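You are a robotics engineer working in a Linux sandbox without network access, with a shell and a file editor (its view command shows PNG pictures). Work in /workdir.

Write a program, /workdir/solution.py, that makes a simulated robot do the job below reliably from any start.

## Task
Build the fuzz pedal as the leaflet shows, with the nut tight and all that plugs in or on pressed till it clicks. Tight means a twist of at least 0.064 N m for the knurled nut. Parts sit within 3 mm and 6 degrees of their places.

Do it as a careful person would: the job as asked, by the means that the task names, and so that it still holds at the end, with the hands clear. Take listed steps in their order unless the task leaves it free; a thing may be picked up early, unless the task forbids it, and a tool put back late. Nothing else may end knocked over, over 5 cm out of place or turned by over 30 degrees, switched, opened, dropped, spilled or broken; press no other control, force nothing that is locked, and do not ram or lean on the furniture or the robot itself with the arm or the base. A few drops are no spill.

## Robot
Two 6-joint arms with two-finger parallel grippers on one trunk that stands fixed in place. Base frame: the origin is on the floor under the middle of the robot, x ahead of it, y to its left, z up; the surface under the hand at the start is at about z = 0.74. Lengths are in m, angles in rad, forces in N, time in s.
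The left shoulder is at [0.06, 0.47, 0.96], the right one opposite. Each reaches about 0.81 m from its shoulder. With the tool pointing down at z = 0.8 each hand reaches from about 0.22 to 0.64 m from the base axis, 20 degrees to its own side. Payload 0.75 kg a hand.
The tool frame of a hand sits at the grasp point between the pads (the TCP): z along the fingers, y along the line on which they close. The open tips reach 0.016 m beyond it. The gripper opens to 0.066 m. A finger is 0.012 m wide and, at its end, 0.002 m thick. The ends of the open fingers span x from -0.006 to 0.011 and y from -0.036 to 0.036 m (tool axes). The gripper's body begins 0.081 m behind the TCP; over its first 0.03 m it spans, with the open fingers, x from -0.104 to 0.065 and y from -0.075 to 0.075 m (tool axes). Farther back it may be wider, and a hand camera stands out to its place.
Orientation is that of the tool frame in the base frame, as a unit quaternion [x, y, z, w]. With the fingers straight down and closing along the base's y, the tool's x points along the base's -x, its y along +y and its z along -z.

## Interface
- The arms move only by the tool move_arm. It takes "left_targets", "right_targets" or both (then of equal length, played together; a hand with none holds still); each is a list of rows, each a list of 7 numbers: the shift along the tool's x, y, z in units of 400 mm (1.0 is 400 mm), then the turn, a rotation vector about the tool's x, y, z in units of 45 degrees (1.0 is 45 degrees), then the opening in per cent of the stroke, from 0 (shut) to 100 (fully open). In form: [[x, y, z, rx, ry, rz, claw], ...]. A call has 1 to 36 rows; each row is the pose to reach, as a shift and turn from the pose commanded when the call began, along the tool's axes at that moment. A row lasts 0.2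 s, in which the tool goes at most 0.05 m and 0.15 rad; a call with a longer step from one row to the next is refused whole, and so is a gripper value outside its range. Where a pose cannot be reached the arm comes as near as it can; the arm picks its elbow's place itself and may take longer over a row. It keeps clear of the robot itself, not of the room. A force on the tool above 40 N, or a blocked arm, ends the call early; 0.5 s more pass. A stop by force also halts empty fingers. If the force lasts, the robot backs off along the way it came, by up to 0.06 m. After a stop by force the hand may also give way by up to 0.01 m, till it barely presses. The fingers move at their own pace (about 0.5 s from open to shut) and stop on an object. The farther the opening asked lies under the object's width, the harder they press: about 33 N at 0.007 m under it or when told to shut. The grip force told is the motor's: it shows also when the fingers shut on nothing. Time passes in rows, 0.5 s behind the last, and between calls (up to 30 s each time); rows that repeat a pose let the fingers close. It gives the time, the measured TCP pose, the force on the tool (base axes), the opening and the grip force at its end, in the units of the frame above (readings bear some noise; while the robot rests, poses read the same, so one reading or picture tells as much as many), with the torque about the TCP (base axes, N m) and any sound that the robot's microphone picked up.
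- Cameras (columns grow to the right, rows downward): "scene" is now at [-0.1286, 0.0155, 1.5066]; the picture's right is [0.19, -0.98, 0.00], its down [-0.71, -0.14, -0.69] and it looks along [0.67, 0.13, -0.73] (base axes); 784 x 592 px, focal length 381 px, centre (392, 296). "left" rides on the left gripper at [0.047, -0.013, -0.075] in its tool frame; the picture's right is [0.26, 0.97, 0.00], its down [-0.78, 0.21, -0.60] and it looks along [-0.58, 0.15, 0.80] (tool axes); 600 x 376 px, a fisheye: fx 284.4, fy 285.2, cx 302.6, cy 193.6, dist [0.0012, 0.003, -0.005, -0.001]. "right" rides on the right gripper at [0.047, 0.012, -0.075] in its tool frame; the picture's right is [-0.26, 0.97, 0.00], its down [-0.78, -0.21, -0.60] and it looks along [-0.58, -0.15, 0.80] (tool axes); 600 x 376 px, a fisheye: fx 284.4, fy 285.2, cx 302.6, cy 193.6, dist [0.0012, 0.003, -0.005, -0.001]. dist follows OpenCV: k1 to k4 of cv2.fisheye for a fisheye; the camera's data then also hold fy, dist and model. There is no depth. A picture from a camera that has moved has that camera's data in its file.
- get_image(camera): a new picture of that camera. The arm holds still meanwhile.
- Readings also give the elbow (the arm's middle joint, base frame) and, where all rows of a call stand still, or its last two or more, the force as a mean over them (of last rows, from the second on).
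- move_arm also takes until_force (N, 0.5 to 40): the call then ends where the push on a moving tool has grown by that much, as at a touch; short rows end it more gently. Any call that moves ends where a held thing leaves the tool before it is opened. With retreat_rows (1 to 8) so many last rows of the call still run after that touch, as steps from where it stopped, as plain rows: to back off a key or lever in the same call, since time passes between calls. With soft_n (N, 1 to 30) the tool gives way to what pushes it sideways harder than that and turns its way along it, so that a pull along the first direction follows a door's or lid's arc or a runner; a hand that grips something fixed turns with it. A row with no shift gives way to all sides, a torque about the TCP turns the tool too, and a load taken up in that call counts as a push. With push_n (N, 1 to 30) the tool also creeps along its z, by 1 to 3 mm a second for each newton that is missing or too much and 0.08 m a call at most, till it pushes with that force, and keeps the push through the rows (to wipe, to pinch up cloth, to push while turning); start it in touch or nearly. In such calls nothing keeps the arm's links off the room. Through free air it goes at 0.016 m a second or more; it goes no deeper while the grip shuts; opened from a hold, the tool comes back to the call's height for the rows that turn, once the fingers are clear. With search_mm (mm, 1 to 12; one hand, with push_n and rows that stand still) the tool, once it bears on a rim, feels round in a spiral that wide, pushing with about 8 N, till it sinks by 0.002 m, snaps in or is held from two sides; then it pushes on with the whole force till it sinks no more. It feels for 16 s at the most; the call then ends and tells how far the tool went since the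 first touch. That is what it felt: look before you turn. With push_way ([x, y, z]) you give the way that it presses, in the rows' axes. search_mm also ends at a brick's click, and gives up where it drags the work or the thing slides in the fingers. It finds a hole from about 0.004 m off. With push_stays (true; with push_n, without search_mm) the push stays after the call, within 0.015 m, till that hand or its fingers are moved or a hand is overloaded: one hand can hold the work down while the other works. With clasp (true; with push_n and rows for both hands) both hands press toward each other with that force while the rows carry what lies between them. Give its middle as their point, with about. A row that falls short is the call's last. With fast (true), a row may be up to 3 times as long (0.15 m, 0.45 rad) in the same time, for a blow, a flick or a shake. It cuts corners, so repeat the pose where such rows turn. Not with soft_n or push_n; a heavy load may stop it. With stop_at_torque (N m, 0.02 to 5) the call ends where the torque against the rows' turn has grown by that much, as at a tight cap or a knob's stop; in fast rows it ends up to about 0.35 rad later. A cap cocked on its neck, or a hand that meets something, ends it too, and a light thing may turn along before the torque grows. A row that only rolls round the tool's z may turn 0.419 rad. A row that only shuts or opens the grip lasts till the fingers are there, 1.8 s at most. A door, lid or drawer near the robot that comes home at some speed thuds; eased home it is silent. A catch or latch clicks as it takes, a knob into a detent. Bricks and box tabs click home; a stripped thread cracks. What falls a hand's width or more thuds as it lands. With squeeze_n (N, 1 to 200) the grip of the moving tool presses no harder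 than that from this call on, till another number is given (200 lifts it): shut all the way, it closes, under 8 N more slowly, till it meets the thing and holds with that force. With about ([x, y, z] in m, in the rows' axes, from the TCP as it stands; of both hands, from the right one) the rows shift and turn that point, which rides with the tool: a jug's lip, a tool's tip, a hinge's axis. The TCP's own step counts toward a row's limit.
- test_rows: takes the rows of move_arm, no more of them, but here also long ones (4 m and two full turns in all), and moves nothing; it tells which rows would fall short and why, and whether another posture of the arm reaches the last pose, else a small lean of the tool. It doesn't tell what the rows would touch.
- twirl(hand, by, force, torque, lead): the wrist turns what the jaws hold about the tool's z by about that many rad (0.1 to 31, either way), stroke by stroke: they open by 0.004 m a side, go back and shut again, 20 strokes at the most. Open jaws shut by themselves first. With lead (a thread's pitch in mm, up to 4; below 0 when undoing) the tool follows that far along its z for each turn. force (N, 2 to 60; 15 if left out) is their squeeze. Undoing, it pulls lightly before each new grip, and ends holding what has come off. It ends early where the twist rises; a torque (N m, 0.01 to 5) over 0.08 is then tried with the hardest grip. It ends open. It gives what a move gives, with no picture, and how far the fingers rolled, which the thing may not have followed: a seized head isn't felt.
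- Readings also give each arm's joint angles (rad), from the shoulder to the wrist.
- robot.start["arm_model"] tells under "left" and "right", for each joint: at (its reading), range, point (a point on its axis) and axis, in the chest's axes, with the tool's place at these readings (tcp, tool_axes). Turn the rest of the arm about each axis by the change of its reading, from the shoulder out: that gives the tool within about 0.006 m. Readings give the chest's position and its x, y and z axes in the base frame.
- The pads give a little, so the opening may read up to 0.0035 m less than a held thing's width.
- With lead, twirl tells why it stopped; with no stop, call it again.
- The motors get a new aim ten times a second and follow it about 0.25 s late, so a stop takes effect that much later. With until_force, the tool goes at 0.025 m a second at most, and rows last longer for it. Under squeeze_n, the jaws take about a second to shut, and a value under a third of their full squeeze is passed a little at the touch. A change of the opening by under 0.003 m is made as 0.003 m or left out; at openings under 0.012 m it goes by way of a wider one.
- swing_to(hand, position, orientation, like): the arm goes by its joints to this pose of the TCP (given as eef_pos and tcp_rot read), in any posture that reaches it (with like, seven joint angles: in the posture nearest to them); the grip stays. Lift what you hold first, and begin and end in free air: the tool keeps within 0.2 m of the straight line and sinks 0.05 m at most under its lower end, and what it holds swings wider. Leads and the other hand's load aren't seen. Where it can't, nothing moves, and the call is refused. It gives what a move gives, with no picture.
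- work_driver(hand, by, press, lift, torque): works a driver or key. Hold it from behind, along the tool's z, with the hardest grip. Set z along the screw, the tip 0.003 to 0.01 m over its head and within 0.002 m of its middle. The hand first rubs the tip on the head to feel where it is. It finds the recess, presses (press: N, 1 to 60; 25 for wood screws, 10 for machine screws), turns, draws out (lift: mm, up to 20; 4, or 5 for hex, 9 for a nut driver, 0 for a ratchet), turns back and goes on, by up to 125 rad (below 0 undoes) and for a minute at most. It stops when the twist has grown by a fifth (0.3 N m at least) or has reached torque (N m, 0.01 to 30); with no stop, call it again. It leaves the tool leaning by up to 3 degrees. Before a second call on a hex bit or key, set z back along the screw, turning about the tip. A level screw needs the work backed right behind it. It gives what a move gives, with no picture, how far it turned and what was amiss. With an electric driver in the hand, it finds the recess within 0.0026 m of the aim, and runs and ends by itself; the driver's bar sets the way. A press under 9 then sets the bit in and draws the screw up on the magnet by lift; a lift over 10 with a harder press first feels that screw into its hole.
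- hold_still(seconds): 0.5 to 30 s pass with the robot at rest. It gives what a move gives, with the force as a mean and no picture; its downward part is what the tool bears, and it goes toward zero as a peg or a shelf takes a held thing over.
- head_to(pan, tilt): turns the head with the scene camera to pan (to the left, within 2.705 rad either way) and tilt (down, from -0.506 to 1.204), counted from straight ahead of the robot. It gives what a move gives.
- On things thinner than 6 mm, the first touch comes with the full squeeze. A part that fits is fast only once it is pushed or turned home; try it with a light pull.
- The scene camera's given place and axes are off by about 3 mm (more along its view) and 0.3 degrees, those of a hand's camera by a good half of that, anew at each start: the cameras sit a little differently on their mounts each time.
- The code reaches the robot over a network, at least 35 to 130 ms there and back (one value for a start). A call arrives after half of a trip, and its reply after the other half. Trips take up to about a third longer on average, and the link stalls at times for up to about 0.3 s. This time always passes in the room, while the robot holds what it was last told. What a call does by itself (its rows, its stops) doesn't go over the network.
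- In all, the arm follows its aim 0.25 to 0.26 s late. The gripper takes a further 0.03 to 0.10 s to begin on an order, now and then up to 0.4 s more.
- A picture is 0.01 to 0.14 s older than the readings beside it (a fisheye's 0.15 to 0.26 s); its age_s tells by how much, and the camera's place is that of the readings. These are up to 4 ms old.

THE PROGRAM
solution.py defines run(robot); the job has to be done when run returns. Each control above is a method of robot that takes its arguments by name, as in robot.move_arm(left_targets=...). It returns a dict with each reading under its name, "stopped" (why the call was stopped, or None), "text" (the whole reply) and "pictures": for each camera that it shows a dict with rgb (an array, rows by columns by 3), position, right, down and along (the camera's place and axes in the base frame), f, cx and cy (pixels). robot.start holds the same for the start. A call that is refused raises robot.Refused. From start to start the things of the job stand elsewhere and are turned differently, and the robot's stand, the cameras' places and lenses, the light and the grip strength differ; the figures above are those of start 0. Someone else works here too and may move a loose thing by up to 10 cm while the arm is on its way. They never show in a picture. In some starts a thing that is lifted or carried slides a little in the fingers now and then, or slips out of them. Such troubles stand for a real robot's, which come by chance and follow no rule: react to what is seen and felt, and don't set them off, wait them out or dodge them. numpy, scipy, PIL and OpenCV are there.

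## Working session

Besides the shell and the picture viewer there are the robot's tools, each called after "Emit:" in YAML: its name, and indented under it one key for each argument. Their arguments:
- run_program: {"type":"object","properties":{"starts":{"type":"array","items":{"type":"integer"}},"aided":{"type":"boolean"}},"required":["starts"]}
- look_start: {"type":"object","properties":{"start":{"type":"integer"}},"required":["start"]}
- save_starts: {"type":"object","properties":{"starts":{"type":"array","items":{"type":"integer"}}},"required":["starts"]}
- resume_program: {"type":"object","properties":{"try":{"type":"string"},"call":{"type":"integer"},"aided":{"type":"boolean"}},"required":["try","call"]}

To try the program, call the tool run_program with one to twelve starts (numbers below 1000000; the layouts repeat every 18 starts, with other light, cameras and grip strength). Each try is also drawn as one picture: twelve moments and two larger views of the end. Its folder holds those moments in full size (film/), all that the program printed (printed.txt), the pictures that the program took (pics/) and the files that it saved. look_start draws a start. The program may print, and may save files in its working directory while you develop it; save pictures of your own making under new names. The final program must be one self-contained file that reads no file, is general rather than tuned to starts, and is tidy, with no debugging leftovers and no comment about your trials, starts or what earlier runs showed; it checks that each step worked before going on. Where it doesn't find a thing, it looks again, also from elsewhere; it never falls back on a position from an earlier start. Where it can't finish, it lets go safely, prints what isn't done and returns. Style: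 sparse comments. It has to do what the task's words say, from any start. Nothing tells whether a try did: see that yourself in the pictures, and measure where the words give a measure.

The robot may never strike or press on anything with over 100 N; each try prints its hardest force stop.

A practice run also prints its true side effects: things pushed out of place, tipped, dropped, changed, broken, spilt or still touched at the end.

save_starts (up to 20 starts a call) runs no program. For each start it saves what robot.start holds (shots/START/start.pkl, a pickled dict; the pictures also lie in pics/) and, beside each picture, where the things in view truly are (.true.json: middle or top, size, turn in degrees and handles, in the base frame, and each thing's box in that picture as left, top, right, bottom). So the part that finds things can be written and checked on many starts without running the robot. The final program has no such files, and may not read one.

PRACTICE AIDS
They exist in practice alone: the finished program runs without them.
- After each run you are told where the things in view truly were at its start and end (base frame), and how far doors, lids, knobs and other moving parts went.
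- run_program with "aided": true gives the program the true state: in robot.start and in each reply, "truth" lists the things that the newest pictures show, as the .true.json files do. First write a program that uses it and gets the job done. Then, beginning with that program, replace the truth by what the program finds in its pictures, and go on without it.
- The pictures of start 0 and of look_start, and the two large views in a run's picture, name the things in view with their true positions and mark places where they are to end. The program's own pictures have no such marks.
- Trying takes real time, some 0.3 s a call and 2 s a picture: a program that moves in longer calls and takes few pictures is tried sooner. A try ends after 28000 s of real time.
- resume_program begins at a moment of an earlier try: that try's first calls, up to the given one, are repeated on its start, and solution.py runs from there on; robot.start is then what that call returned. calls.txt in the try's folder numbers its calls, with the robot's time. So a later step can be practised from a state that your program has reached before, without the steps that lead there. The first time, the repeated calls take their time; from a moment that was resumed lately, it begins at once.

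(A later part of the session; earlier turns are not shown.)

```bash
cd /workdir && cat src/i_moves.py src/j_job.py
```

```text
class Move:
    """A way for an arm to take a body to a goal; grasp is the tool's pose in the body's frame."""

    def __init__(self, arm, body, grasp, width, spare, goal):
        self.arm, self.body, self.grasp, self.width, self.spare, self.goal = arm, body, grasp, width, spare, goal
        self.fits = False


def grasps(body, holds, steepest, skew=0.0):
    """Tool poses that pinch a body with a level closing line, each with its hold and merit; skew takes it by the corners."""
    R, found = body.T[:3, :3], []
    for hold in holds:
        if hold.axis is not None:
            closings = [s * rot_z(turn) @ R[:, hold.axis] for s in (-1, 1) for turn in {skew, -skew}]
            hold = copy.copy(hold)
            hold.width *= cos(skew) + sin(skew)
        elif abs(R[2, 2]) > 0.9:
            closings = [rot_z(a * DEG)[:, 0] for a in range(0, 360, 15)]
        else:
            closings = [s * unit(np.cross(UP, R[:, 2])) for s in (-1, 1)]
        for y, tilt, depth in itertools.product(closings, np.arange(-49, 50, 7) * DEG, hold.depths):
            if abs(y[2]) < 0.3 and abs(tilt) <= steepest and hold.width < STROKE - 5 * MM:
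                z = unit(np.cross(y, UP) * sin(tilt) + np.cross(y, np.cross(y, UP)) * cos(tilt))
                tip = apply(body.T, hold.centre) + z * (depth - 5 * MM * abs(sin(tilt))) / cos(tilt)
                turn = np.array([np.cross(y, z), y, z]).T
                found.append((pose(tip - turn @ FINGERTIP, turn), hold, hold.merit + 80 * (depth - hold.depths[0])))
    return found


def ease(arm, tools):
    """How well an arm manages these tool poses; minus infinity where it does not."""
    higher = tools + pose([0, 0, 0.05]) - np.eye(4)
    leeway = np.minimum(arm.leeway(tools), arm.leeway(higher))
    wrists = (tools[:, :3, :3] @ WRIST_HULL.T + tools[:, :3, 3:]).transpose(0, 2, 1)
    clear = (wrists[..., 2] > floor(wrists) + 3 * MM).all(1)
    return np.where((leeway > 0) & clear, np.minimum(leeway / 0.3, 1) - 2 * (1 + tools[:, 2, 2]), -np.inf)


class Planner:
    """Chooses arms, grasps and places to set things down."""

    def __init__(self, bench, arms):
        self.bench, self.arms, self.builder, self.parts = bench, arms, None, dict(KIT)

    def taking(self, body, tool, hold):
        """The spare opening with which the hand can go down round a body, and its merit."""
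        if body.distance(apply(tool, hull(hold.width + 1.2 * MM)[:2 * len(FINGER_HULL)])).min() < 0:
            return 0, -np.inf
        for spare, merit in ((12 * MM, 0), (8 * MM, -0.3), (5 * MM, -0.8)):
            spare = min(spare, STROKE - hold.width)
            clearance = min(self.bench.clearance(tool, hold.width + s, body.name) for s in (0, spare))
            if clearance >= 1:
                return spare, merit + min(clearance, 3) / 4
        return 0, -np.inf

    def transfer(self, body, goal_sets, steepest=pi, facing=None, skew=0.0, sink=0.0):
        """The best move of a body to each set of goal poses in turn, where there is one.

        facing is a point on whose side the camera should be at the goal; sink is the room needed under the fingers there.
        """
        options = grasps(body, self.parts[body.name].holds, steepest, skew)
        if not options:
            return
        tools, takes = np.array([tool for tool, _, _ in options]), {}
        starts = np.array([ease(arm, tools) + [merit for _, _, merit in options] for arm in self.arms])
        for goals in goal_sets:
            if starts.max() == -np.inf:
                return
            pairs = []
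            for arm, start in zip(self.arms, starts):
                usable = np.nonzero(start > -np.inf)[0]
                for goal in goals if len(usable) else ():
                    ends = goal @ inv(body.T) @ tools[usable]
                    merits = start[usable] + ease(arm, ends)
                    if facing is not None:
                        merits += 0.4 * np.clip(ends[:, :2, 0] @ (facing - goal[:3, 3])[:2] / 0.02, -1, 1)
                    pairs += [(merits[k], arm, usable[k], goal, ends[k]) for k in np.nonzero(merits > -np.inf)[0]]
            best, tried = (-np.inf, None), 0
            for merit, arm, i, goal, end in sorted(pairs, key=lambda pair: -pair[0]):
                if merit + 1.5 < best[0] or tried > (40 if best[1] else 250):
                    break
                hold = options[i][1]
                if i not in takes:
                    takes[i] = self.taking(body, tools[i], hold)
                    if not takes[i][0]:
                        starts[:, i] = -np.inf
                if takes[i][0]:
                    tried += 1
                    clearance = self.bench.clearance(raised(end, -sink), hold.width + LET_GO, body.name)
                    merit += takes[i][1] + min(clearance, 3) / 4
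                    if clearance >= 1 and merit > best[0]:
                        best = merit, Move(arm, body, inv(body.T) @ tools[i], hold.width, takes[i][0], goal)
            if best[1]:
                yield best[1]

    def fitting(self, body):
        """The move that takes a body straight to its place on the pedal, if there is one."""
        part, pedal = self.parts[body.name], self.bench.bodies["base"]
        if body.T[2, 2] < 0.95:
            return None
        place = raised(pedal.T @ part.place, WASHER_DROP * (body.name == "washer"))
        count = part.turns or 12
        goals = [place @ pose(R=rot_z(2 * pi * k / count)) for k in range(count)]
        steepest, sink = (36 * DEG, 0) if body.name in STANDS else (15 * DEG, 2 * MM)
        for move in self.transfer(body, [goals], steepest, pedal.centre, sink=sink):
            move.fits = True
            return move

    def spots(self, body):
        """Free places on the table, first those that the builder reaches easily."""
        places = grid(np.arange(0.22, 0.6, 0.015), np.arange(-0.36, 0.36, 0.015), [TABLE])
        gaps = self.bench.free_space(places, body.name) - min(body.model.radius, 0.02 if body.model.radius < 0.04 else 0.035)
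        reach = np.linalg.norm((places - self.builder.shoulder)[:, :2], axis=1)
        merits = np.minimum(gaps, 0.03) / 0.015 - np.clip((np.abs(reach - 0.45) - 0.08) / 0.04, 0, 2)
        merits -= np.linalg.norm(places - body.centre, axis=1) / 0.15
        chosen = []
        for i in np.argsort(-merits):
            if gaps[i] > 0.004 and all(np.linalg.norm(places[i] - p) > 0.025 for p in chosen):
                chosen.append(places[i])
        return chosen

    def staging(self, body):
        """A move that sets a body down where, and how, it is easier to take on."""
        R, spots = body.T[:3, :3], self.spots(body)
        tipped = angle_between(R[:, 2], UP)
        hinge = unit(np.cross(R[:, 2], UP)) if 0.3 < tipped < 2.8 else R[:, 1]

        def search(turns, good, skew=0.0):
            sets = ([resting(body.model, rot_z(yaw) @ rot(hinge * turn) @ R, spot)
                     for yaw in np.arange(12) * pi / 6 for turn in turns] for spot in spots)
            clear = ([goal for goal in goals if self.bench.gap_round(body.at(goal)) > 0.008] for goals in sets)
            return next((move for move in self.transfer(body, clear, skew=skew) if good(settled(body.at(move.goal)))), None)

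        def handy(arms):
            return lambda moved: self.can_take(moved, arms, 30 * DEG if tipped < 0.3 else 56 * DEG + max(-R[2, 2], 0))

        if tipped > 2.3:
            return search([pi / 2, -pi / 2], lambda lying: True)
        raising = [tipped, tipped - 8 * DEG, tipped - 16 * DEG] if tipped > 0.3 else [0]
        move = search(raising, self.fitting) or search([0], handy([self.builder]))
        if tipped > 0.3:
            move = move or search(raising, lambda upright: True) or search([0], handy(self.arms))
        return move or search([0], handy(self.arms), 15 * DEG) or search([0], handy(self.arms), 32 * DEG)

    def boldly(self, plan):
        """The plan that goes least far into the unknown round the parts."""
        for self.bench.daring in (0, 0.012, 0.025, 0.04, 0.06):
            move = plan()
            if move:
                return move

    def workplace(self):
        """Chooses the builder; gives the next move toward a place for the pedal that serves, or None if it is there."""
        bodies, pedal = self.bench.bodies, self.bench.bodies["base"]
        thin = [bodies[name] for name in STANDS if name in bodies]
        loose = [body for body in bodies.values() if body.name in KIT and body.model.radius < 0.04 and body not in thin]
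        fixed = {name: body for name, body in bodies.items() if body not in loose}
        poses = np.array([pedal.T] + [pose([x, y, TABLE], rot_z(yaw * DEG)) for x in np.arange(0.25, 0.52, 0.015)
                                      for y in np.arange(-0.24, 0.24, 0.015) for yaw in range(0, 360, 15)])

        def placed(points):
            return (poses[:, :3, :3] @ points.T + poses[:, :3, 3:]).transpose(0, 2, 1)

        outlines = placed(pedal.model.lattice[pedal.model.lattice[:, 2] == 0])
        with self.bench.supposing(fixed):
            gaps = self.bench.free_space(outlines, "base").min(1)
        in_way = np.zeros((len(loose), len(poses)), bool)
        for k, body in enumerate(loose):
            gap = body.gap_to(outlines).min(1)
            in_way[k], gaps = gap < 0.008, np.where(gap < 0.008, gaps, np.minimum(gaps, gap))
        work = placed(np.array([part.place[:3, 3] for part in KIT.values()]))
        reaches = np.array([np.linalg.norm((work - arm.shoulder)[..., :2], axis=2).max(1) for arm in self.arms])
        merits = np.minimum(gaps, 0.03) / 0.015 - np.maximum(reaches - 0.54, 0) / 0.03 - np.maximum(reaches[::-1] - 0.6, 0) / 0.04
        merits -= 1.5 * in_way.sum(0)
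        merits[:, 0] += 1.5
        merits[(reaches > 0.585) | (gaps < 0.006)] = -np.inf
        tried = []
        for k, i in zip(*np.unravel_index(np.argsort(-merits, axis=None), merits.shape)):
            if merits[k, i] == -np.inf or len(tried) > 60:
                break
            if any(k == j and np.abs(work[m] - work[i]).max() < 0.025 for j, m in tried):
                continue
            tried.append((k, i))
            self.builder, there = self.arms[k], {"base": pedal.at(poses[i])}
            cleared = fixed | {body.name: body for body, out in zip(loose, in_way[:, i]) if not out}
            with self.bench.supposing(cleared | there):
                if not all(self.boldly(lambda: self.fitting(body)) for body in thin):
                    continue
            with self.bench.supposing(cleared):
                move = self.boldly(lambda: next(self.transfer(pedal, [[poses[i]]]), None)) if i else None
            if in_way[:, i].any() and (move or not i):
                with self.bench.supposing(bodies | there | {"old": Body("old", pedal.model, pedal.T)}):
                    move = self.boldly(lambda: self.staging(loose[in_way[:, i].argmax()]))
            if move or not (i or in_way[:, i].any()):
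                return move
        raise Stuck("there is no room to build in")

    def viewpoint(self, place, earlier, active, height=0.085):
        """An arm and a tool pose that show a place from another side than the earlier views did."""
        best = -np.inf, None, None
        seen = [unit(view.T[:3, 3] - place) for view in earlier]
        for arm in self.arms:
            outward = unit((place - arm.shoulder) * [1, 1, 0])
            turns = [rot(np.cross(outward, UP) * lean * DEG) @ rot_z(yaw * DEG) @ DOWN
                     for lean in (-15, 0, 20, 40) for yaw in range(0, 360, 30)]
            tools = np.array([pose(place - R @ [0.015, 0, height], R) for R in turns])
            for merit, T in zip(ease(arm, tools), tools):
                side = unit(apply(T, arm.mount[:3, 3]) - place)
                merit += 2 * min([angle_between(side, other) for other in seen] + [0.6]) + 0.7 * (arm is active)
                if merit > best[0]:
                    T = raised(T, self.bench.lift_needed(apply(T, hull(STROKE)), None))
                    merit -= 20 * (T[2, 3] - place[2] - height)
                    best = max(best, (merit if arm.leeway(T) > 0 else -np.inf, arm, T), key=lambda choice: choice[0])
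        return best[1:]

    def add(self, name):
        """Makes a fitted part a piece of the pedal."""
        part, pedal = KIT[name], copy.copy(self.parts["base"])
        pedal.model = Model(pedal.model.prisms + [prism.moved(part.place) for prism in part.model.prisms])
        if part.model.radius > 0.04:
            pedal.key, pedal.area = part.key, part.area
        self.parts["base"] = pedal
        self.bench.bodies["base"].model = pedal.model
        self.bench.bodies.pop(name, None)

    def can_take(self, body, arms, steepest):
        """Whether one of these arms can take a body easily, with its hand within an angle of the body's axis."""
        options = [o for o in grasps(body, self.parts[body.name].holds, pi) if angle_between(-o[0][:3, 2], body.T[:3, 2]) < steepest]
        eases = np.max([ease(arm, np.array([tool for tool, _, _ in options])) for arm in arms], 0) if options else []
        return any(e > -0.3 and self.taking(body, tool, hold)[1] > 0.3 for e, (tool, hold, _) in zip(eases, options))


def settled(body):
    """A body that was let go nearly upright, once it has fallen onto its foot."""
    axis = np.cross(body.T[:3, 2], UP)
    if body.T[2, 2] < 0.9:
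        return body
    return body.at(resting(body.model, rot(unit(axis) * angle_between(body.T[:3, 2], UP)) @ body.T[:3, :3],
                           apply(body.T, body.model.centres[0])))


LET_GO, WASHER_DROP = 4 * MM, 2.5 * MM
ORDER = ["battery", "board", "transistor 1", "transistor 2", "black jack", "white jack", "blue pot", "yellow pot", "red pot",
         "switch", "cover", "washer", "nut", "cap", "blue knob", "yellow knob", "red knob"]


# ---------------------------------------------------------------- the job

SURVEY = np.array([[0.68, -0.24, 2.46, -0.05, 1.03, -0.6], [0.18, 0.27, 1.83, -0.13, 1.07, -1.58],
                   [0.39, 0.67, 1.13, -0.19, 1.12, -2.69], [0.76, 0.27, 1.83, -0.13, 1.05, -1.79],
                   [0.97, 0.37, 1.74, 0.02, 0.98, -0.61], [0.9, 0.56, 1.41, -0.3, 1.11, -0.14],
                   [0.74, 0.71, 1.24, -0.06, 0.97, -0.02], [0.77, 0.7, 1.22, 0.3, 1.29, 0.74],
                   [0.59, 0.92, 0.73, -0.02, 1.43, 0.07], [0.31, 0.47, 1.51, 0.04, 1.28, 0.03],
                   [0.56, 0.39, 1.63, 0.13, 1.09, 1.56], [0.65, 0.17, 1.98, 0.02, 0.88, 2.73],
                   [0.17, 0.55, 1.34, 0.03, 0.96, 2.77]])
PARKED = np.array([-0.15, 0.0, 2.0, 0.0, 1.14, 0.0])


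class Job:
    def __init__(self, robot):
        readings = dict(robot.start)
        self.arms = [Arm(robot, hand, readings) for hand in HANDS]
        self.bench, self.active, self.missing = Bench(), None, {}
        self.planner = Planner(self.bench, self.arms)

    def use(self, arm):
        """Only one hand at a time is over the table."""
        if self.active not in (None, arm):
            self.bench.travel(self.active, self.active.forward(PARKED))
        self.active = arm

    def survey(self):
        for arm in self.arms:
            self.bench.travel(arm, arm.forward(PARKED))
        views = []
        for arm in self.arms:
            self.use(arm)
            own = []
            for q in SURVEY:
                self.bench.travel(arm, arm.forward(q))
                own.append(arm.look())
            arm.balance = balance_colours(own)
            arm.refresh(own[0])
            arm.mount = fit_mount(own)
            views += [arm.view(view.picture, view.read, view.gap) for view in own]
        found = find_kit(views)
        print({n: round(s, 2) for n, (s, b) in found.items()})
        for name in KIT:
            score, body = found.get(name, (0, None))
            if score > 0.45:
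                self.bench.bodies[name] = body
            else:
                self.missing[name] = body.centre if body else np.array([0.42, 0, TABLE])
        for body in self.bench.others():
            self.bench.adopt(body, views)
        self.bench.mark_out()

    def peer(self, place, earlier=()):
        """A close view of a place, or None if no hand gets there."""
        arm, T = self.planner.viewpoint(place, earlier, self.active)
        if arm:
            self.use(arm)
            arm.opening = STROKE
            self.bench.travel(arm, T)
            return arm.look()

    def search(self, name):
        """Looks for a part where it was last known to be, then ever farther off."""
        last, views = self.missing[name] * [1, 1, 0] + [0, 0, TABLE], []
        places = grid(np.arange(0.24, 0.62, 0.09), np.arange(-0.36, 0.37, 0.09), [TABLE])
        places = sorted(places[self.bench.outside(places) < 0.06], key=lambda place: np.linalg.norm(place - last))
        scene = [body for body in self.bench.others() if body.name != f"{name} stand"]
        for place in [last, last] + places:
            views += filter(None, [self.peer(place, views)])
            score, body = find_parts(views[-6:], {name: self.planner.parts[name]}, scene).get(name, (0, None))
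            if body: note("search", views[-1], [body], self.bench.others(), score, np.r_[body.centre - last, 0, 0, 0])
            if len(views) > 1 and score > max(0.52 - 0.025 * len(views), 0.3):
                self.bench.adopt(body, views)
                del self.missing[name]
                return
        raise Stuck(f"the {name} cannot be found")

    def lose(self, body):
        self.bench.bodies.pop(body.name, None)
        self.missing[body.name] = body.centre

    def back_off(self):
        """After trouble: the hand clear of everything, and empty."""
        arm = self.active
        if arm.load and abs(arm.gap - self.move.width) < 3 * MM:
            arm.line(raised(arm.tool, 0.02), learn=0)
            self.move.goal = self.move.body.T
            self.put_down(self.move)
        elif arm.load:
            self.lose(arm.load.at(arm.tool @ arm.load.T))
            arm.load = None
        else:
            arm.line(raised(arm.tool, 0.03), learn=0)

    def locate(self, body, view):
        """Corrects the pose of a body on the table from a close view."""
        part, scene = self.planner.parts[body.name], self.bench.others(body.name)
        trial, centre = body.at(body.T), body.centre
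        shift = best_shift([Outline(view, trial, scene)], 14)
        trial.shift(np.r_[view.on_level(view.project(centre) + shift, centre[2]) - centre, 0, 0, 0])
        support = fit_resting([view], trial, scene, (4, 2.5, 1.5))
        score = max(support, (support + likeness([view], trial, part.key, scene)) / 2)
        if body.name.endswith("knob") and body.T[2, 2] > 0.9:
            orient([view], trial, scene)
        note("locate", view, [trial], scene, score, offset(trial.T, body.T))
        if score < 0.3:
            self.lose(body)
            raise Trouble(f"the {body.name} is not where it was")
        body.T = trial.T

    def inspect(self, arm, view):
        """Corrects the pose of the load in the hand."""
        load, part = arm.load, self.planner.parts[arm.load.name]
        tool = view.T @ inv(arm.mount)
        scene = self.bench.others(load.name)
        results = []
        for slide, turn in [(0, 0)] + list(itertools.product((0, 3, -3, 6, -6, 9, -9), (0, 12, -12)))[1:]:
            trial = load.at(tool @ pose(FINGERTIP + [slide * MM, 0, 0], rot_y(turn * DEG)) @ pose(-FINGERTIP) @ load.T)
            fit = Fit(scene).free(trial, [2, 0.3, 1.5], [1.5, 5, 3], axes=tool[:3, :3]).see([view], [trial]).solve((6, 4, 2.5, 1.5))
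            results.append(((fit.support() + likeness([view], trial, part.key, scene)) / 2, trial))
            if results[0][0] > 0.38:
                break
        score, trial = max(results, key=lambda result: result[0])
        note(f"inspect {len(results)}", view, [trial], scene, score, offset(inv(tool) @ trial.T, load.T))
        load.T = inv(tool) @ trial.T
        return score

    def take(self, move):
        arm, body, self.move = move.arm, move.body, move
        self.use(arm)
        arm.opening = move.width + move.spare
        self.bench.travel(arm, raised(body.T @ move.grasp, HOVER))
        self.locate(body, arm.look())
        T = body.T @ move.grasp
        if arm.leeway(T) < -0.03 or self.bench.clearance(T, arm.opening, body.name) < 0.3:
            raise Trouble(f"the {body.name} needs another grasp")
        arm.line(raised(T, 0.018))
        tips = apply(T, hull(move.width))[:, 2].min() - TABLE
        arm.line(raised(T, -1.5 * MM * (tips < 1.2 * MM)), learn=0)
        print("take", body.name, "miss", arm.miss(T) * 1e3)
        arm.grip(0)
        print("gap", arm.gap, move.width, arm.reading("grip_force"), "miss", arm.miss(T) * 1e3)
        if not 0.6 * move.width < arm.gap < move.width + 3 * MM:
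            arm.grip(move.width + move.spare)
            self.lose(body)
            raise Trouble(f"the {body.name} is not in the fingers")
        held, move.width = inv(arm.tool) @ body.T, arm.gap + 1 * MM
        held[1, 3] = inv(move.grasp)[1, 3]
        arm.load = body.at(pose(held[:3, 3], inv(move.grasp)[:3, :3]))
        del self.bench.bodies[body.name]
        arm.line(raised(arm.tool, 0.02))
        self.inspect(arm, arm.look())

    def let_go(self, move):
        """Opens as far as there is room, and farther if the fingers still bear on something."""
        arm = move.arm
        body, arm.load = arm.load.at(arm.tool @ arm.load.T), None
        room = {spare: min(self.bench.clearance(arm.tool, move.width + spare, None), 1) for spare in (10 * MM, 7 * MM, LET_GO)}
        arm.grip(move.width + max(room, key=lambda spare: room[spare] + 10 * spare), relax=True)
        for _ in range(3):
            if arm.reading("grip_force") > 3:
                arm.grip(arm.opening + 4 * MM)
        print("let go", arm.gap, arm.reading("grip_force"))
        return body

    def put_down(self, move):
        arm = move.arm
        self.bench.travel(arm, raised(move.goal @ inv(arm.load.T), 0.012))
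        self.inspect(arm, arm.look())
        T = move.goal @ inv(arm.load.T)
        arm.line(raised(T, -1.5 * MM), stride=0.006, learn=0)
        print("put", arm.miss(T) * 1e3, arm.reading("ft_force"))
        body = settled(self.let_go(move))
        body.T = raised(body.T, body.at(move.goal).points[:, 2].min() - body.points[:, 2].min())
        self.bench.bodies[body.name] = body
        arm.line(raised(arm.tool, 0.02))

    def sight(self, arm, place):
        """Fits the pedal and the load in one view; gives the tool's goal."""
        view, pedal = arm.look(), self.bench.bodies["base"]
        tool = view.T @ inv(arm.mount)
        load, scene = arm.load.at(tool @ arm.load.T), self.bench.others("base")
        before = pedal.T
        flat = pose([*pedal.T[:2, 3], TABLE], rot_z(heading(pedal.T[:, 0])))
        fit = Fit(scene).see([view], [pedal, load]).free(pedal, [3, 3, 1], [0.5, 0.5, 2], mean=flat)
        fit.free(load, [1.5, 0.3, 0.7], [1, 3, 2], axes=tool[:3, :3]).solve((6, 4, 2.5, 1.5))
        note("sight", view, [load, pedal], scene, fit.support(load), offset(inv(tool) @ load.T, arm.load.T))
        print("     pedal", round(fit.support(pedal), 2), offset(pedal.T, before) * np.repeat([1e3, 1 / DEG], 3),
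              "load on pedal", offset(inv(pedal.T) @ load.T, place) * np.repeat([1e3, 1 / DEG], 3))
        arm.load.T = inv(tool) @ load.T
        if fit.support(pedal) < 0.2:
            self.lose(pedal)
            raise Trouble("the pedal is not where it was")
        return pedal.T @ place @ inv(arm.load.T)

    def enter(self, arm, place, entry):
        """Lowers the load into its place from just above; gives the tool's goal."""
        for _ in range(3):
            arm.line(raised(self.sight(arm, place), entry + 0.009), 0.005)
            T = self.sight(arm, place)
            if arm.descend(T, entry + np.array([6.5, 4, 2]) * MM) < 1.4 * MM:
                break
            print("AGAIN", -arm.miss(T) * 1e3)
            arm.line(raised(T, entry + 0.014))
        b = arm.miss(T)
        arm.line(raised(T, -0.001), 0.002, learn=0)
        print("ENTER", -b * 1e3, -arm.miss(T) * 1e3, arm.reading("ft_force"))
        return T

    def install(self, move):
        arm, name = move.arm, move.body.name
        part, place = KIT[name], inv(self.bench.bodies["base"].T) @ move.goal
        self.bench.travel(arm, raised(move.goal @ inv(arm.load.T), part.entry + 0.016))
        for attempt in range(6):
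            arm.clicked = False
            T = self.enter(arm, place, part.entry)
            if name in ("washer", "nut"):
                break
            for force in (8, 14, 20, 26):
                if arm.clicked or -arm.miss(T)[2] > part.entry + 0.5 * MM and force > 8:
                    break
                arm.press(force)
                print("PRESS", force, -arm.miss(T) * 1e3, arm.reading("ft_force"))
            arm.press(3)
            self.sight(arm, place)
            if arm.clicked or name == "cover" and -arm.miss(T)[2] < 2.5 * MM:
                break
            arm.line(raised(T, part.entry + 0.014), 0.005, learn=0)
        else:
            raise Trouble(f"the {name} does not go in")
        if name in ("washer", "nut"):
            self.sight(arm, place)
        if name == "nut":
            self.screw(arm, T)
        self.let_go(move)
        arm.line(raised(arm.tool, 0.03), learn=0)
        self.planner.add(name)

    def screw(self, arm, T):
        for i in range(3):
            reply = arm.call("twirl", hand=arm.hand, by=25, force=15, torque=0.1, lead=1.0)
            print("TWIRL", -arm.miss(T) * 1e3, arm.reading("ft_force"), arm.reading("moment"))
            arm.aim, arm.aim_known, arm.opening = arm.read, False, arm.gap
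            note("twirled", arm.look(), [self.bench.bodies["base"]], [], 0, np.zeros(6))

    def persist(self, what, step):
        """Repeats a step till it says that it is done, and recovers from trouble in between."""
        for _ in range(12):
            try:
                for lost in list(self.missing):
                    self.search(lost)
                if step():
                    return
            except Trouble as trouble:
                print(f"{what}: {trouble}")
                self.back_off()
        raise Stuck(f"{what} keeps failing")

    def arrange(self):
        move = self.planner.workplace()
        if move:
            self.take(move)
            self.put_down(move)
        return not move or move.body.name == "base"

    def fit(self, name):
        body = self.bench.bodies[name]
        move = self.planner.boldly(lambda: self.planner.fitting(body) or self.planner.staging(body))
        if not move:
            raise Stuck(f"no hand can take the {name}")
        self.take(move)
        if move.fits:
            self.install(move)
        else:
            self.put_down(move)
        return move.fits


HOVER = 0.04
```

```bash
cd /workdir && cat dev/harness.py dev/x8.py dev/x9.py dev/rs.sh dev/build.sh dev/notes.py dev/q.py dev/L2.py dev/tplan.py dev/par.sh; ls runs start0 shots | head -100
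```

```text
# ================= development harness =================
import pickle, os, time, io
np.set_printoptions(precision=2, suppress=True, linewidth=200)
BORING = ("left_", "right_", "chest", "head", "time_s", "left joints", "right joints")


class Tap:
    def __init__(self, robot):
        self.__dict__.update(robot=robot, start=robot.start, count=0, Refused=robot.Refused, quiet=False)

    def __getattr__(self, name):
        def call(**kw):
            self.count += 1
            r = getattr(self.robot, name)(**kw)
            extra = [l for l in r["text"].split("\n") if l and not l.startswith(BORING)] if name != "get_image" else []
            if extra:
                print(f"   [{self.count} {name}]", " | ".join(extra))
            return r
        return call


class Pk(pickle.Pickler):
    def persistent_id(self, o):
        if isinstance(o, Tap): return ("robot",)
        if isinstance(o, type) and globals().get(o.__name__) is o and o.__module__ == __name__: return ("class", o.__name__)
        if isinstance(o, Model):
            for k, p in KIT.items():
                if p.model is o: return ("kit", k)
            for k, m in FINGERS.items():
                if m is o: return ("finger", k)
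        if isinstance(o, np.ndarray) and o.ndim == 3 and o.dtype == np.uint8:
            if id(o) not in SAVED:
                SAVED[id(o)] = o, f"{HERE}/im{len(SAVED):04d}.png"
                cv2.imwrite(SAVED[id(o)][1], o[:, :, ::-1])
            return ("im", SAVED[id(o)][1])
        return None

    def reducer_override(self, o):
        if isinstance(o, View):
            return object.__new__, (View,), {k: v for k, v in o.__dict__.items() if k not in ("look", "clear")}
        if type(o).__module__ == __name__ and not isinstance(o, (type, Exception)) and hasattr(o, "__dict__"):
            return object.__new__, (type(o),), o.__dict__
        return NotImplemented


SAVED, HERE, LOADED = {}, os.getcwd(), {}


def dump(name, o):
    with open(name + ".pkl", "wb") as f:
        Pk(f).dump(o)


def load(path, robot=None):
    class Un(pickle.Unpickler):
        def persistent_load(self, k):
            if k[0] == "robot": return robot
            if k[0] == "class": return globals()[k[1]]
            if k[0] == "kit": return KIT[k[1]].model
            if k[0] == "finger": return FINGERS[k[1]]
            f = k[1] if os.path.exists(k[1]) else os.path.join(os.path.dirname(path), os.path.basename(k[1]))
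            if f not in LOADED:
                LOADED[f] = np.ascontiguousarray(cv2.imread(f)[:, :, ::-1]); SAVED[id(LOADED[f])] = LOADED[f], f
            return LOADED[f]
    return Un(open(path, "rb")).load()


def checkpoint(job, tag=""):
    n = job.arms[0].robot.count
    dump(f"ck{n}", job)
    print(f"== checkpoint {n} {tag} t={job.arms[0].readings['time_s']} real={time.time() - T0:.0f}")


def resume(robot, path):
    tap = Tap(robot)
    tap.count = int(path.split("ck")[-1][:-4])
    return load(path, tap)


T0 = time.time()
NOTES = []


def note(tag, view, bodies, scene, score, d):
    print(f"  note {len(NOTES)} {tag} {bodies[0].name} score {score:.2f} d", d[:3] * 1e3, d[3:] / DEG)
    NOTES.append((tag, copy.copy(view), [b.at(b.T) for b in bodies], [b.at(b.T) for b in scene], score))
    dump(f"note{len(NOTES) - 1}", NOTES[-1])



LOG, plain_send = [], Arm.send


def logged_send(self, aims, **options):
    text = plain_send(self, aims, **options)
    LOG.append((self.hand, self.aim_known and not options, self.aim, self.read, self.reading("ft_force"), self.reading("moment"), self.lean.copy()))
    pickle.dump(LOG, open("log.pkl", "wb"))
    return text


Arm.send = logged_send


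def start0(robot):
    job = resume(robot, '/workdir/runs/010_start0/ck59.pkl'); B = job.bench; job.missing = {}
    for b in B.bodies.values(): b.traced = None
    for name, model in STANDS.items(): B.bodies[f"{name} stand"] = Body(f"{name} stand", model, B.bodies[name].T)
    job.planner = Planner(B, job.arms); B.bodies['base'].T[2, 3] = TABLE
    return job
def run(robot):
    job=Job(Tap(robot)); job.survey()
    checkpoint(job,'survey')
    go(job, ORDER, True)


def go(job, names, arrange=False):
    try:
        if arrange:
            job.persist("placing the base", job.arrange); checkpoint(job,'arranged')
        for name in names:
            print('=====',name)
            job.persist(f"fitting the {name}", lambda: job.fit(name))
            checkpoint(job,name)
    except Stuck as e:
        print("STUCK", e)
    job.use(None)
def run(robot):
    job=Job(Tap(robot)); job.survey()
    checkpoint(job,'survey')
    go(job, ORDER, True)


def go(job, names, arrange=False):
    try:
        if arrange:
            job.persist("placing the base", job.arrange); checkpoint(job,'arranged')
        for name in names:
            print('=====',name)
            job.persist(f"fitting the {name}", lambda: job.fit(name))
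            checkpoint(job,name)
    except Stuck as e:
        print("STUCK", e)
    job.use(None)


def run(robot):
    job=resume(robot,'/workdir/runs/024_start14/ck72.pkl'); job.planner.parts.update({k:v for k,v in KIT.items() if k!='base'})
    go(job,ORDER[ORDER.index('battery'):ORDER.index('red knob')+1])
#!/bin/bash
# rs.sh RUN CALL FIRSTPART [LASTPART]
cd /workdir; R=$(ls -d runs/$1*); (cat dev/x8.py; cat <<EOT


def run(robot):
    job=resume(robot,'/workdir/$R/ck$2.pkl'); job.planner.parts.update({k:v for k,v in KIT.items() if k!='base'})
    go(job,ORDER[ORDER.index('$3'):ORDER.index('${4:-red knob}')+1])
EOT
) > dev/x9.py; dev/build.sh dev/x9.py
#!/bin/bash
cd /workdir; cat src/*.py > solution.py; [ -n "$1" ] && cat dev/harness.py "$1" >> solution.py; python3 -m py_compile solution.py && wc -l solution.py
exec(open('/workdir/dev/L2.py').read()); exec(open('/workdir/dev/harness.py').read())
def panel(run,k,s=3,w=450,plain=False):
    tag,view,bodies,scene,score=load(f'/workdir/runs/{run}/note{k}.pkl')
    O=[Outline(view,b,scene+bodies) for b in bodies]
    for o in O:
        if len(o.uv): o.match(1.5)
    if s==0: s=float(np.clip(w*.42*np.linalg.norm(bodies[0].centre-view.T[:3,3])/285/max(bodies[0].model.radius,.022),.9,4))
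    return text(draw(view,[] if plain else O,s,(view.project(bodies[0].centre),w,w)),f'{k} {tag} {bodies[0].name} {score:.2f}')
if __name__=='__main__':
    run=glob.glob(f'/workdir/runs/{sys.argv[1]}*')[0].split('/')[-1]
    ks=sys.argv[2:]
    w=400 if len(ks)>6 else 520
    sheet([panel(run,int(k.rstrip('p')),0,w,k.endswith('p')) for k in ks],4 if len(ks)>6 else min(3,len(ks)))
exec(open('/workdir/dev/L2.py').read()); exec(open('/workdir/dev/harness.py').read())
run=glob.glob(f'/workdir/runs/{sys.argv[1]}*')[0]
for k in sys.argv[2:]:
    tag,view,bodies,scene,score=load(f'{run}/note{k}.pkl')
    tool=view.T@inv(view.arm.mount)
    print(k,tag,bodies[0].name,view.arm.hand,view.read,'tip',apply(tool,FINGERTIP)*1e3,'tilt',round(angle_between(tool[:3,2],-UP)/DEG),'x',tool[:3,0],'up',round(bodies[0].T[2,2],2))
import pickle,json,sys,time,os,glob
for f in sorted(glob.glob('/workdir/src/*.py')): exec(compile(open(f).read(),f,'exec'))
np.set_printoptions(precision=2,suppress=True,linewidth=200)
def draw(view,outs=(),s=3,box_=None,gamma=.8):
    im=cv2.resize((255*(np.clip(view.raw*view.balance,0,255)[:,:,::-1]/255)**gamma).astype('u1'),None,fx=s,fy=s,interpolation=cv2.INTER_CUBIC)
    for o in outs:
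        if o.view is not view: continue
        for i,uv in enumerate(o.uv):
            good=o.quality[i]*np.exp(-(o.miss[i]/.9)**2)>.4 if hasattr(o,'miss') else 1
            cv2.circle(im,tuple(((uv+.5)*s*16-8).astype(int)),12,(255,255,0) if good else (255,0,255),-1,cv2.LINE_AA,4)
    if box_ is not None:
        (cx,cy),w,h=box_; M=np.float32([[1,0,w/2-cx*s],[0,1,h/2-cy*s]]); im=cv2.warpAffine(im,M,(w,h))
    return im
def text(im,t,y=14): cv2.putText(im,t,(2,y),0,.45,(0,0,0),3); cv2.putText(im,t,(2,y),0,.45,(255,255,255)); return im
def sheet(ims,n,name='m'):
    ims=list(ims)
    while len(ims)%n: ims.append(ims[0]*0)
    cv2.imwrite(f'/workdir/pics/{name}.png',np.vstack([np.hstack(ims[i:i+n]) for i in range(0,len(ims),n)]))
def toolT(r,h): return pose(r[h+'_eef_pos'],Rotation.from_quat(r[h+'_tcp_rot']).as_matrix())
def short(n): return n.replace('pedal ','').replace('circuit ','').replace(' socket','').replace('potentiometer','pot').replace('foot ','').replace('switch washer','washer').replace('knurled ','').replace('switch topper','cap')
def truths(things):
    out={}
    for t in things:
        n=short(t['name']); k='transistor 1' if n=='transistor' else n
        if k not in KIT: continue
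        R=rot_z(t['yaw']*DEG+(pi if n=='white jack' else 0))@rot_y(t['tilt']*DEG)
        T=pose(np.array(t['centre'])-R@KIT[k].model.centre,R)
        if t['tilt']==0: T[2,3]=t['foot_top_z'][0]
        out[(n,tuple(t['centre']))]=(k,T)
    return list(out.values())
NOM={'left':pose([0.04705, -0.01248, -0.07482],rot([-0.54407, -0.41858, 1.26354])),'right':pose([0.04716, 0.01247, -0.07579],rot([-0.4485, -0.58223, 1.75981]))}
def loadsurvey(run):
    P=[x for x in pickle.load(open(f'/workdir/runs/{run}/survey.pkl','rb')) if x[0]!='scene']
    A={h:Linkage(h,NOM[h]) for h in HANDS}; V=[]; things=[]
    for c,p,r in P:
        k=sum(v.arm is A[c] for v in V)
        V.append(A[c].view(p,A[c].joints(View(p).T@inv(NOM[c])),.066*({10:.55,11:.22}.get(k,1)))); things+=r.get('truth',[])
    return A,V,truths(things)
RUNS=['008_start3','008_start6','008_start8']+[f'009_start{n}' for n in range(101,107)]
exec(open('/workdir/dev/L2.py').read())
def layout(n):
    B=Bench(); TT,O=pickle.load(open('/workdir/cache/benches.pkl','rb'))[n]
    for k,T in TT.items(): B.bodies[k]=Body(k,KIT[k].model if k in KIT else STANDS[k.split()[0]],T)
    B.mark_out(); A=[Linkage(h,NOM[h]) for h in HANDS]
    for a in A: a.offsets=O[a.hand]
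    return B,Planner(B,A)
def desc(m):
    a,b=m.body.T@m.grasp,m.goal@m.grasp; t=lambda T:angle_between(T[:3,2],-UP)/DEG
    return f"{m.arm.hand[0]}{t(a):.0f}>{t(b):.0f}"+(f"~{m.spare*1e3:.0f}" if m.spare<.01 else '')
def why(P,b):
    o=grasps(b,P.parts[b.name].holds,pi); tools=np.array([t for t,_,_ in o]); r=[]
    for a in P.arms:
        e=ease(a,tools); ok=np.nonzero(e>-np.inf)[0]; tk=[i for i in ok if P.taking(b,tools[i],o[i][1])[0]]
        r.append(f"{a.hand[0]} reach {len(ok)} take {len(tk)} tilts {sorted({round(angle_between(-tools[i][:3,2],b.T[:3,2])/DEG) for i in tk})}")
    return f"FAIL{b.centre[:2]} up {b.T[2,2]:.1f} gap {P.bench.gap_round(b)*1e3:.0f} far {P.bench.far:.2f} {r} spots {len(P.spots(b))}"
if __name__=='__main__':
  for n in map(int,sys.argv[1:]):
    B,P=layout(n); out=[]; t0=time.time(); moves=0
    try:
        for i in range(6):
            m=P.workplace()
            if not m: break
            out.append(m.body.name+' '+desc(m)); B.bodies[m.body.name]=settled(m.body.at(m.goal)); moves+=1
    except Trouble as e: print(n,e,time.time()-t0,out); continue
    t1=time.time()
    for k in ORDER:
        if k in B.bodies:
            o=[]
            for i in range(5):
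                b=B.bodies[k]; m=P.boldly(lambda: P.fitting(b) or P.staging(b)); moves+=1
                if not m: o.append(why(P,b)); break
                o.append(desc(m)+(f'!{B.daring*1e3:.0f}' if B.daring else ''))
                if np.linalg.norm(m.goal[:3,3]-apply(B.bodies['base'].T,KIT[k].place[:3,3]))<.004: break
                B.bodies[k]=settled(b.at(m.goal))
            else: o.append('FAIL loop')
            if 'FAIL' in o[-1] or '!' in o[0] or os.environ.get('ALL'): out.append('\n'+f'{n}    '+k+' '+','.join(o))
        P.add(k)
    print(n,P.builder.hand,B.bodies['base'].T[:2,3],'moves',moves,f'{t1-t0:.0f}s {time.time()-t1:.0f}s',*out,flush=True)
#!/bin/bash
export OMP_NUM_THREADS=1; cd /workdir
python3 $1 0 2 4 6 8 10 12 14 16 > /tmp/pa 2>&1 & python3 $1 1 3 5 7 9 11 13 15 17 > /tmp/pb 2>&1; wait; cat /tmp/pa /tmp/pb | sort -s -n
runs:
002_start0
003_start0
004_start0
005_start0
006_start0
007_start0
008_start3
008_start6
008_start8
009_start101
009_start102
009_start103
009_start104
009_start105
009_start106
010_start0
011_start0
012_start0
013_start0
014_start0
015_start0
016_start0
017_start0
018_start0
019_start0
020_start0
021_start14
022_start198
022_start199
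022_start200
022_start201
022_start202
022_start203
022_start204
022_start205
022_start206
023_start207
023_start208
023_start209
023_start210
023_start211
023_start212
023_start213
023_start214
023_start215
024_start14
025_start14
026_start14
027_start14
028_start14
029_start14
030_start14
031_start14
032_start14
033_start14

shots:
0
1
10
11
12
13
14
15
16
17
2
3
4
5
6
7
8
9

start0:
pics
```

View /workdir/start0/pics/000_scene.png

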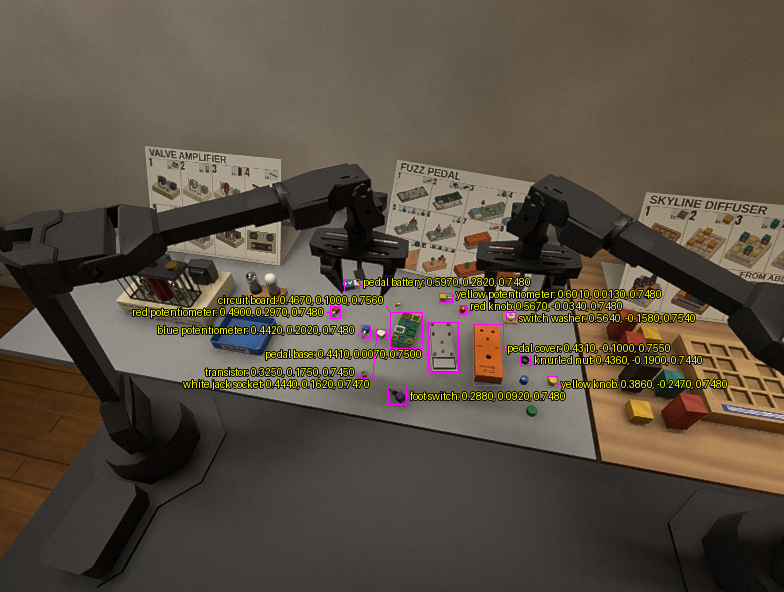

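```bash
cd /workdir && ls runs/033_start14 | grep -v -E '^(note|im)' | head -50; ls runs/033_start14/film; tail -60 runs/033_start14/printed.txt | cut -c1-220
```

```text
calls.txt
ck108.pkl
ck131.pkl
ck186.pkl
ck260.pkl
ck370.pkl
ck413.pkl
ck455.pkl
ck490.pkl
ck525.pkl
ck559.pkl
film
film.png
log.pkl
pics
printed.txt
solution.py
00_148s.png
01_178s.png
02_216s.png
03_255s.png
04_303s.png
05_360s.png
06_425s.png
07_500s.png
08_595s.png
09_704s.png
10_824s.png
11_920s.png
     pedal 0.59 [-0.05  0.09  0.07  0.24 -0.12 -0.  ] load on pedal [-0.68  1.72 12.59 -0.02  0.12 -0.29]
ENTER [-0.72 -0.71  4.6 ] [0.4  0.1  1.22] [-4.2 -2.5  4.1]
PRESS 8 [0.2  0.2  0.62] [ 1.4  2.6 14.1]
   [486 move_arm] heard: snap
PRESS 14 [-0.15  0.2  -0.3 ] [-1.5 -0.9 17.2]
  note 103 sight yellow pot score 0.46 d [-0.53  0.26  0.38] [-0.48 -1.22  0.65]
     pedal 0.58 [ 0.03  0.04 -0.4  -0.12  0.16  0.28] load on pedal [-0.08  0.64 -0.15  1.35  0.49 -0.85]
let go 0.0258 0.0
== checkpoint 490 yellow pot t=790.7 real=253
===== red pot
  note 104 locate red pot score 0.72 d [ 0.68  0.81 -0.19] [-0.63  0.09  0.09]
take red pot miss [-0.3   1.85 -0.67]
gap 0.0148 0.016 32.8 miss [-0.4   1.98 -0.46]
  note 105 inspect 1 red pot score 0.57 d [-0.22  0.24 -0.3 ] [-0.3   0.75 -0.36]
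  note 106 inspect 1 red pot score 0.53 d [ 0.23  0.05 -0.39] [-0.29  0.4  -0.47]
put [-0.61  0.6  -0.22] [0.2 0.1 2.5]
let go 0.0258 0.0
  note 107 locate red pot score 0.73 d [ 2.85  1.93 -0.01] [-0.47 -0.46 -0.32]
take red pot miss [ 0.48 -0.43  0.17]
gap 0.0148 0.016 33.4 miss [ 0.58 -0.24  0.47]
  note 108 inspect 1 red pot score 0.51 d [ 0.09 -0.48 -0.77] [ 0.5  -0.99  0.53]
  note 109 sight red pot score 0.61 d [ 0.02 -0.09  0.13] [0.07 0.2  0.2 ]
     pedal 0.53 [-0.82 -0.6   0.08 -0.05 -0.27  0.35] load on pedal [-0.55 -2.12 19.3   0.02  0.05 -0.61]
  note 110 sight red pot score 0.60 d [ 0.1   0.04 -0.13] [-0.06  0.11 -0.54]
     pedal 0.52 [ 0.12  0.35  0.31 -0.07 -0.02  0.04] load on pedal [ 0.16  0.09 12.23 -0.13 -0.15  0.38]
ENTER [-0.79 -0.31  4.36] [-0.14  0.87  0.05] [-0.9  0.1  3.5]
   [520 move_arm] heard: snap
PRESS 8 [-0.51  0.81 -1.27] [-1.2  1.6 11. ]
  note 111 sight red pot score 0.46 d [-0.57  0.25  0.69] [-0.4  -0.81  0.13]
     pedal 0.48 [ 0.12 -0.13 -0.26 -0.19 -0.09 -0.06] load on pedal [ 0.13  1.57 -1.33  0.17  0.54  0.74]
   [523 move_arm] heard: pop
   [524 move_arm] heard: snap
let go 0.0238 0.0
== checkpoint 525 red pot t=848.4 real=275
===== switch
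  note 112 locate switch score 0.44 d [-1.96  3.21 -0.02] [-0.13  1.11  0.71]
take switch miss [ 0.3  -0.4  -1.03]
gap 0.0157 0.017 33.1 miss [-0.69 -1.4  -0.84]
  note 113 inspect 1 switch score 0.40 d [ 1.07 -0.02 -0.27] [ 0.07  3.45 -0.05]
  note 114 inspect 21 switch score 0.14 d [-0.37 -0.37  0.85] [ 1.46 -0.79  1.24]
put [ 0.24 -0.76  0.22] [-2.7 -1.7  6. ]
let go 0.0269 0.1
  note 115 locate switch score 0.58 d [ 0.36 -6.21 -0.  ] [-0.36  0.73  1.86]
take switch miss [-1.05 -0.09  0.9 ]
gap 0.0157 0.017 32.8 miss [-1.64  0.83  1.18]
  note 116 inspect 1 switch score 0.43 d [-0.38 -0.23  0.32] [ 0.61 -0.93  0.36]
  note 117 sight switch score 0.47 d [ 0.17 -0.14  0.21] [0.19 0.29 0.92]
     pedal 0.49 [ 0.69 -0.01  0.05  0.71  0.24 -0.14] load on pedal [-1.23  4.51 14.85 -0.27  1.09 -0.93]
  note 118 sight switch score 0.45 d [-0.15 -0.12 -0.02] [ 0.21 -0.22  0.35]
     pedal 0.48 [-0.24  0.07  0.46 -0.09 -0.22 -0.01] load on pedal [ 0.74  0.29 11.54  0.   -0.3  -0.21]
ENTER [ 0.26 -0.33  6.51] [0.8  0.08 1.17] [-1.5 -2.7  3.1]
PRESS 8 [ 0.8  -0.02  0.77] [-1.4 -1.3  9.5]
   [555 move_arm] heard: snap
PRESS 14 [ 0.63  0.23 -0.55] [ 0.2  1.4 14.8]
  note 119 sight switch score 0.43 d [-0.49  0.35  0.16] [ 0.07 -1.29 -1.18]
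     pedal 0.44 [ 0.5   0.17 -0.41 -0.06 -0.1  -0.05] load on pedal [ 0.69  0.07 -0.23 -0.25 -1.8   1.21]
let go 0.0269 0.1
== checkpoint 559 switch t=906.4 real=299
===== cover
STUCK no hand can take the cover
```

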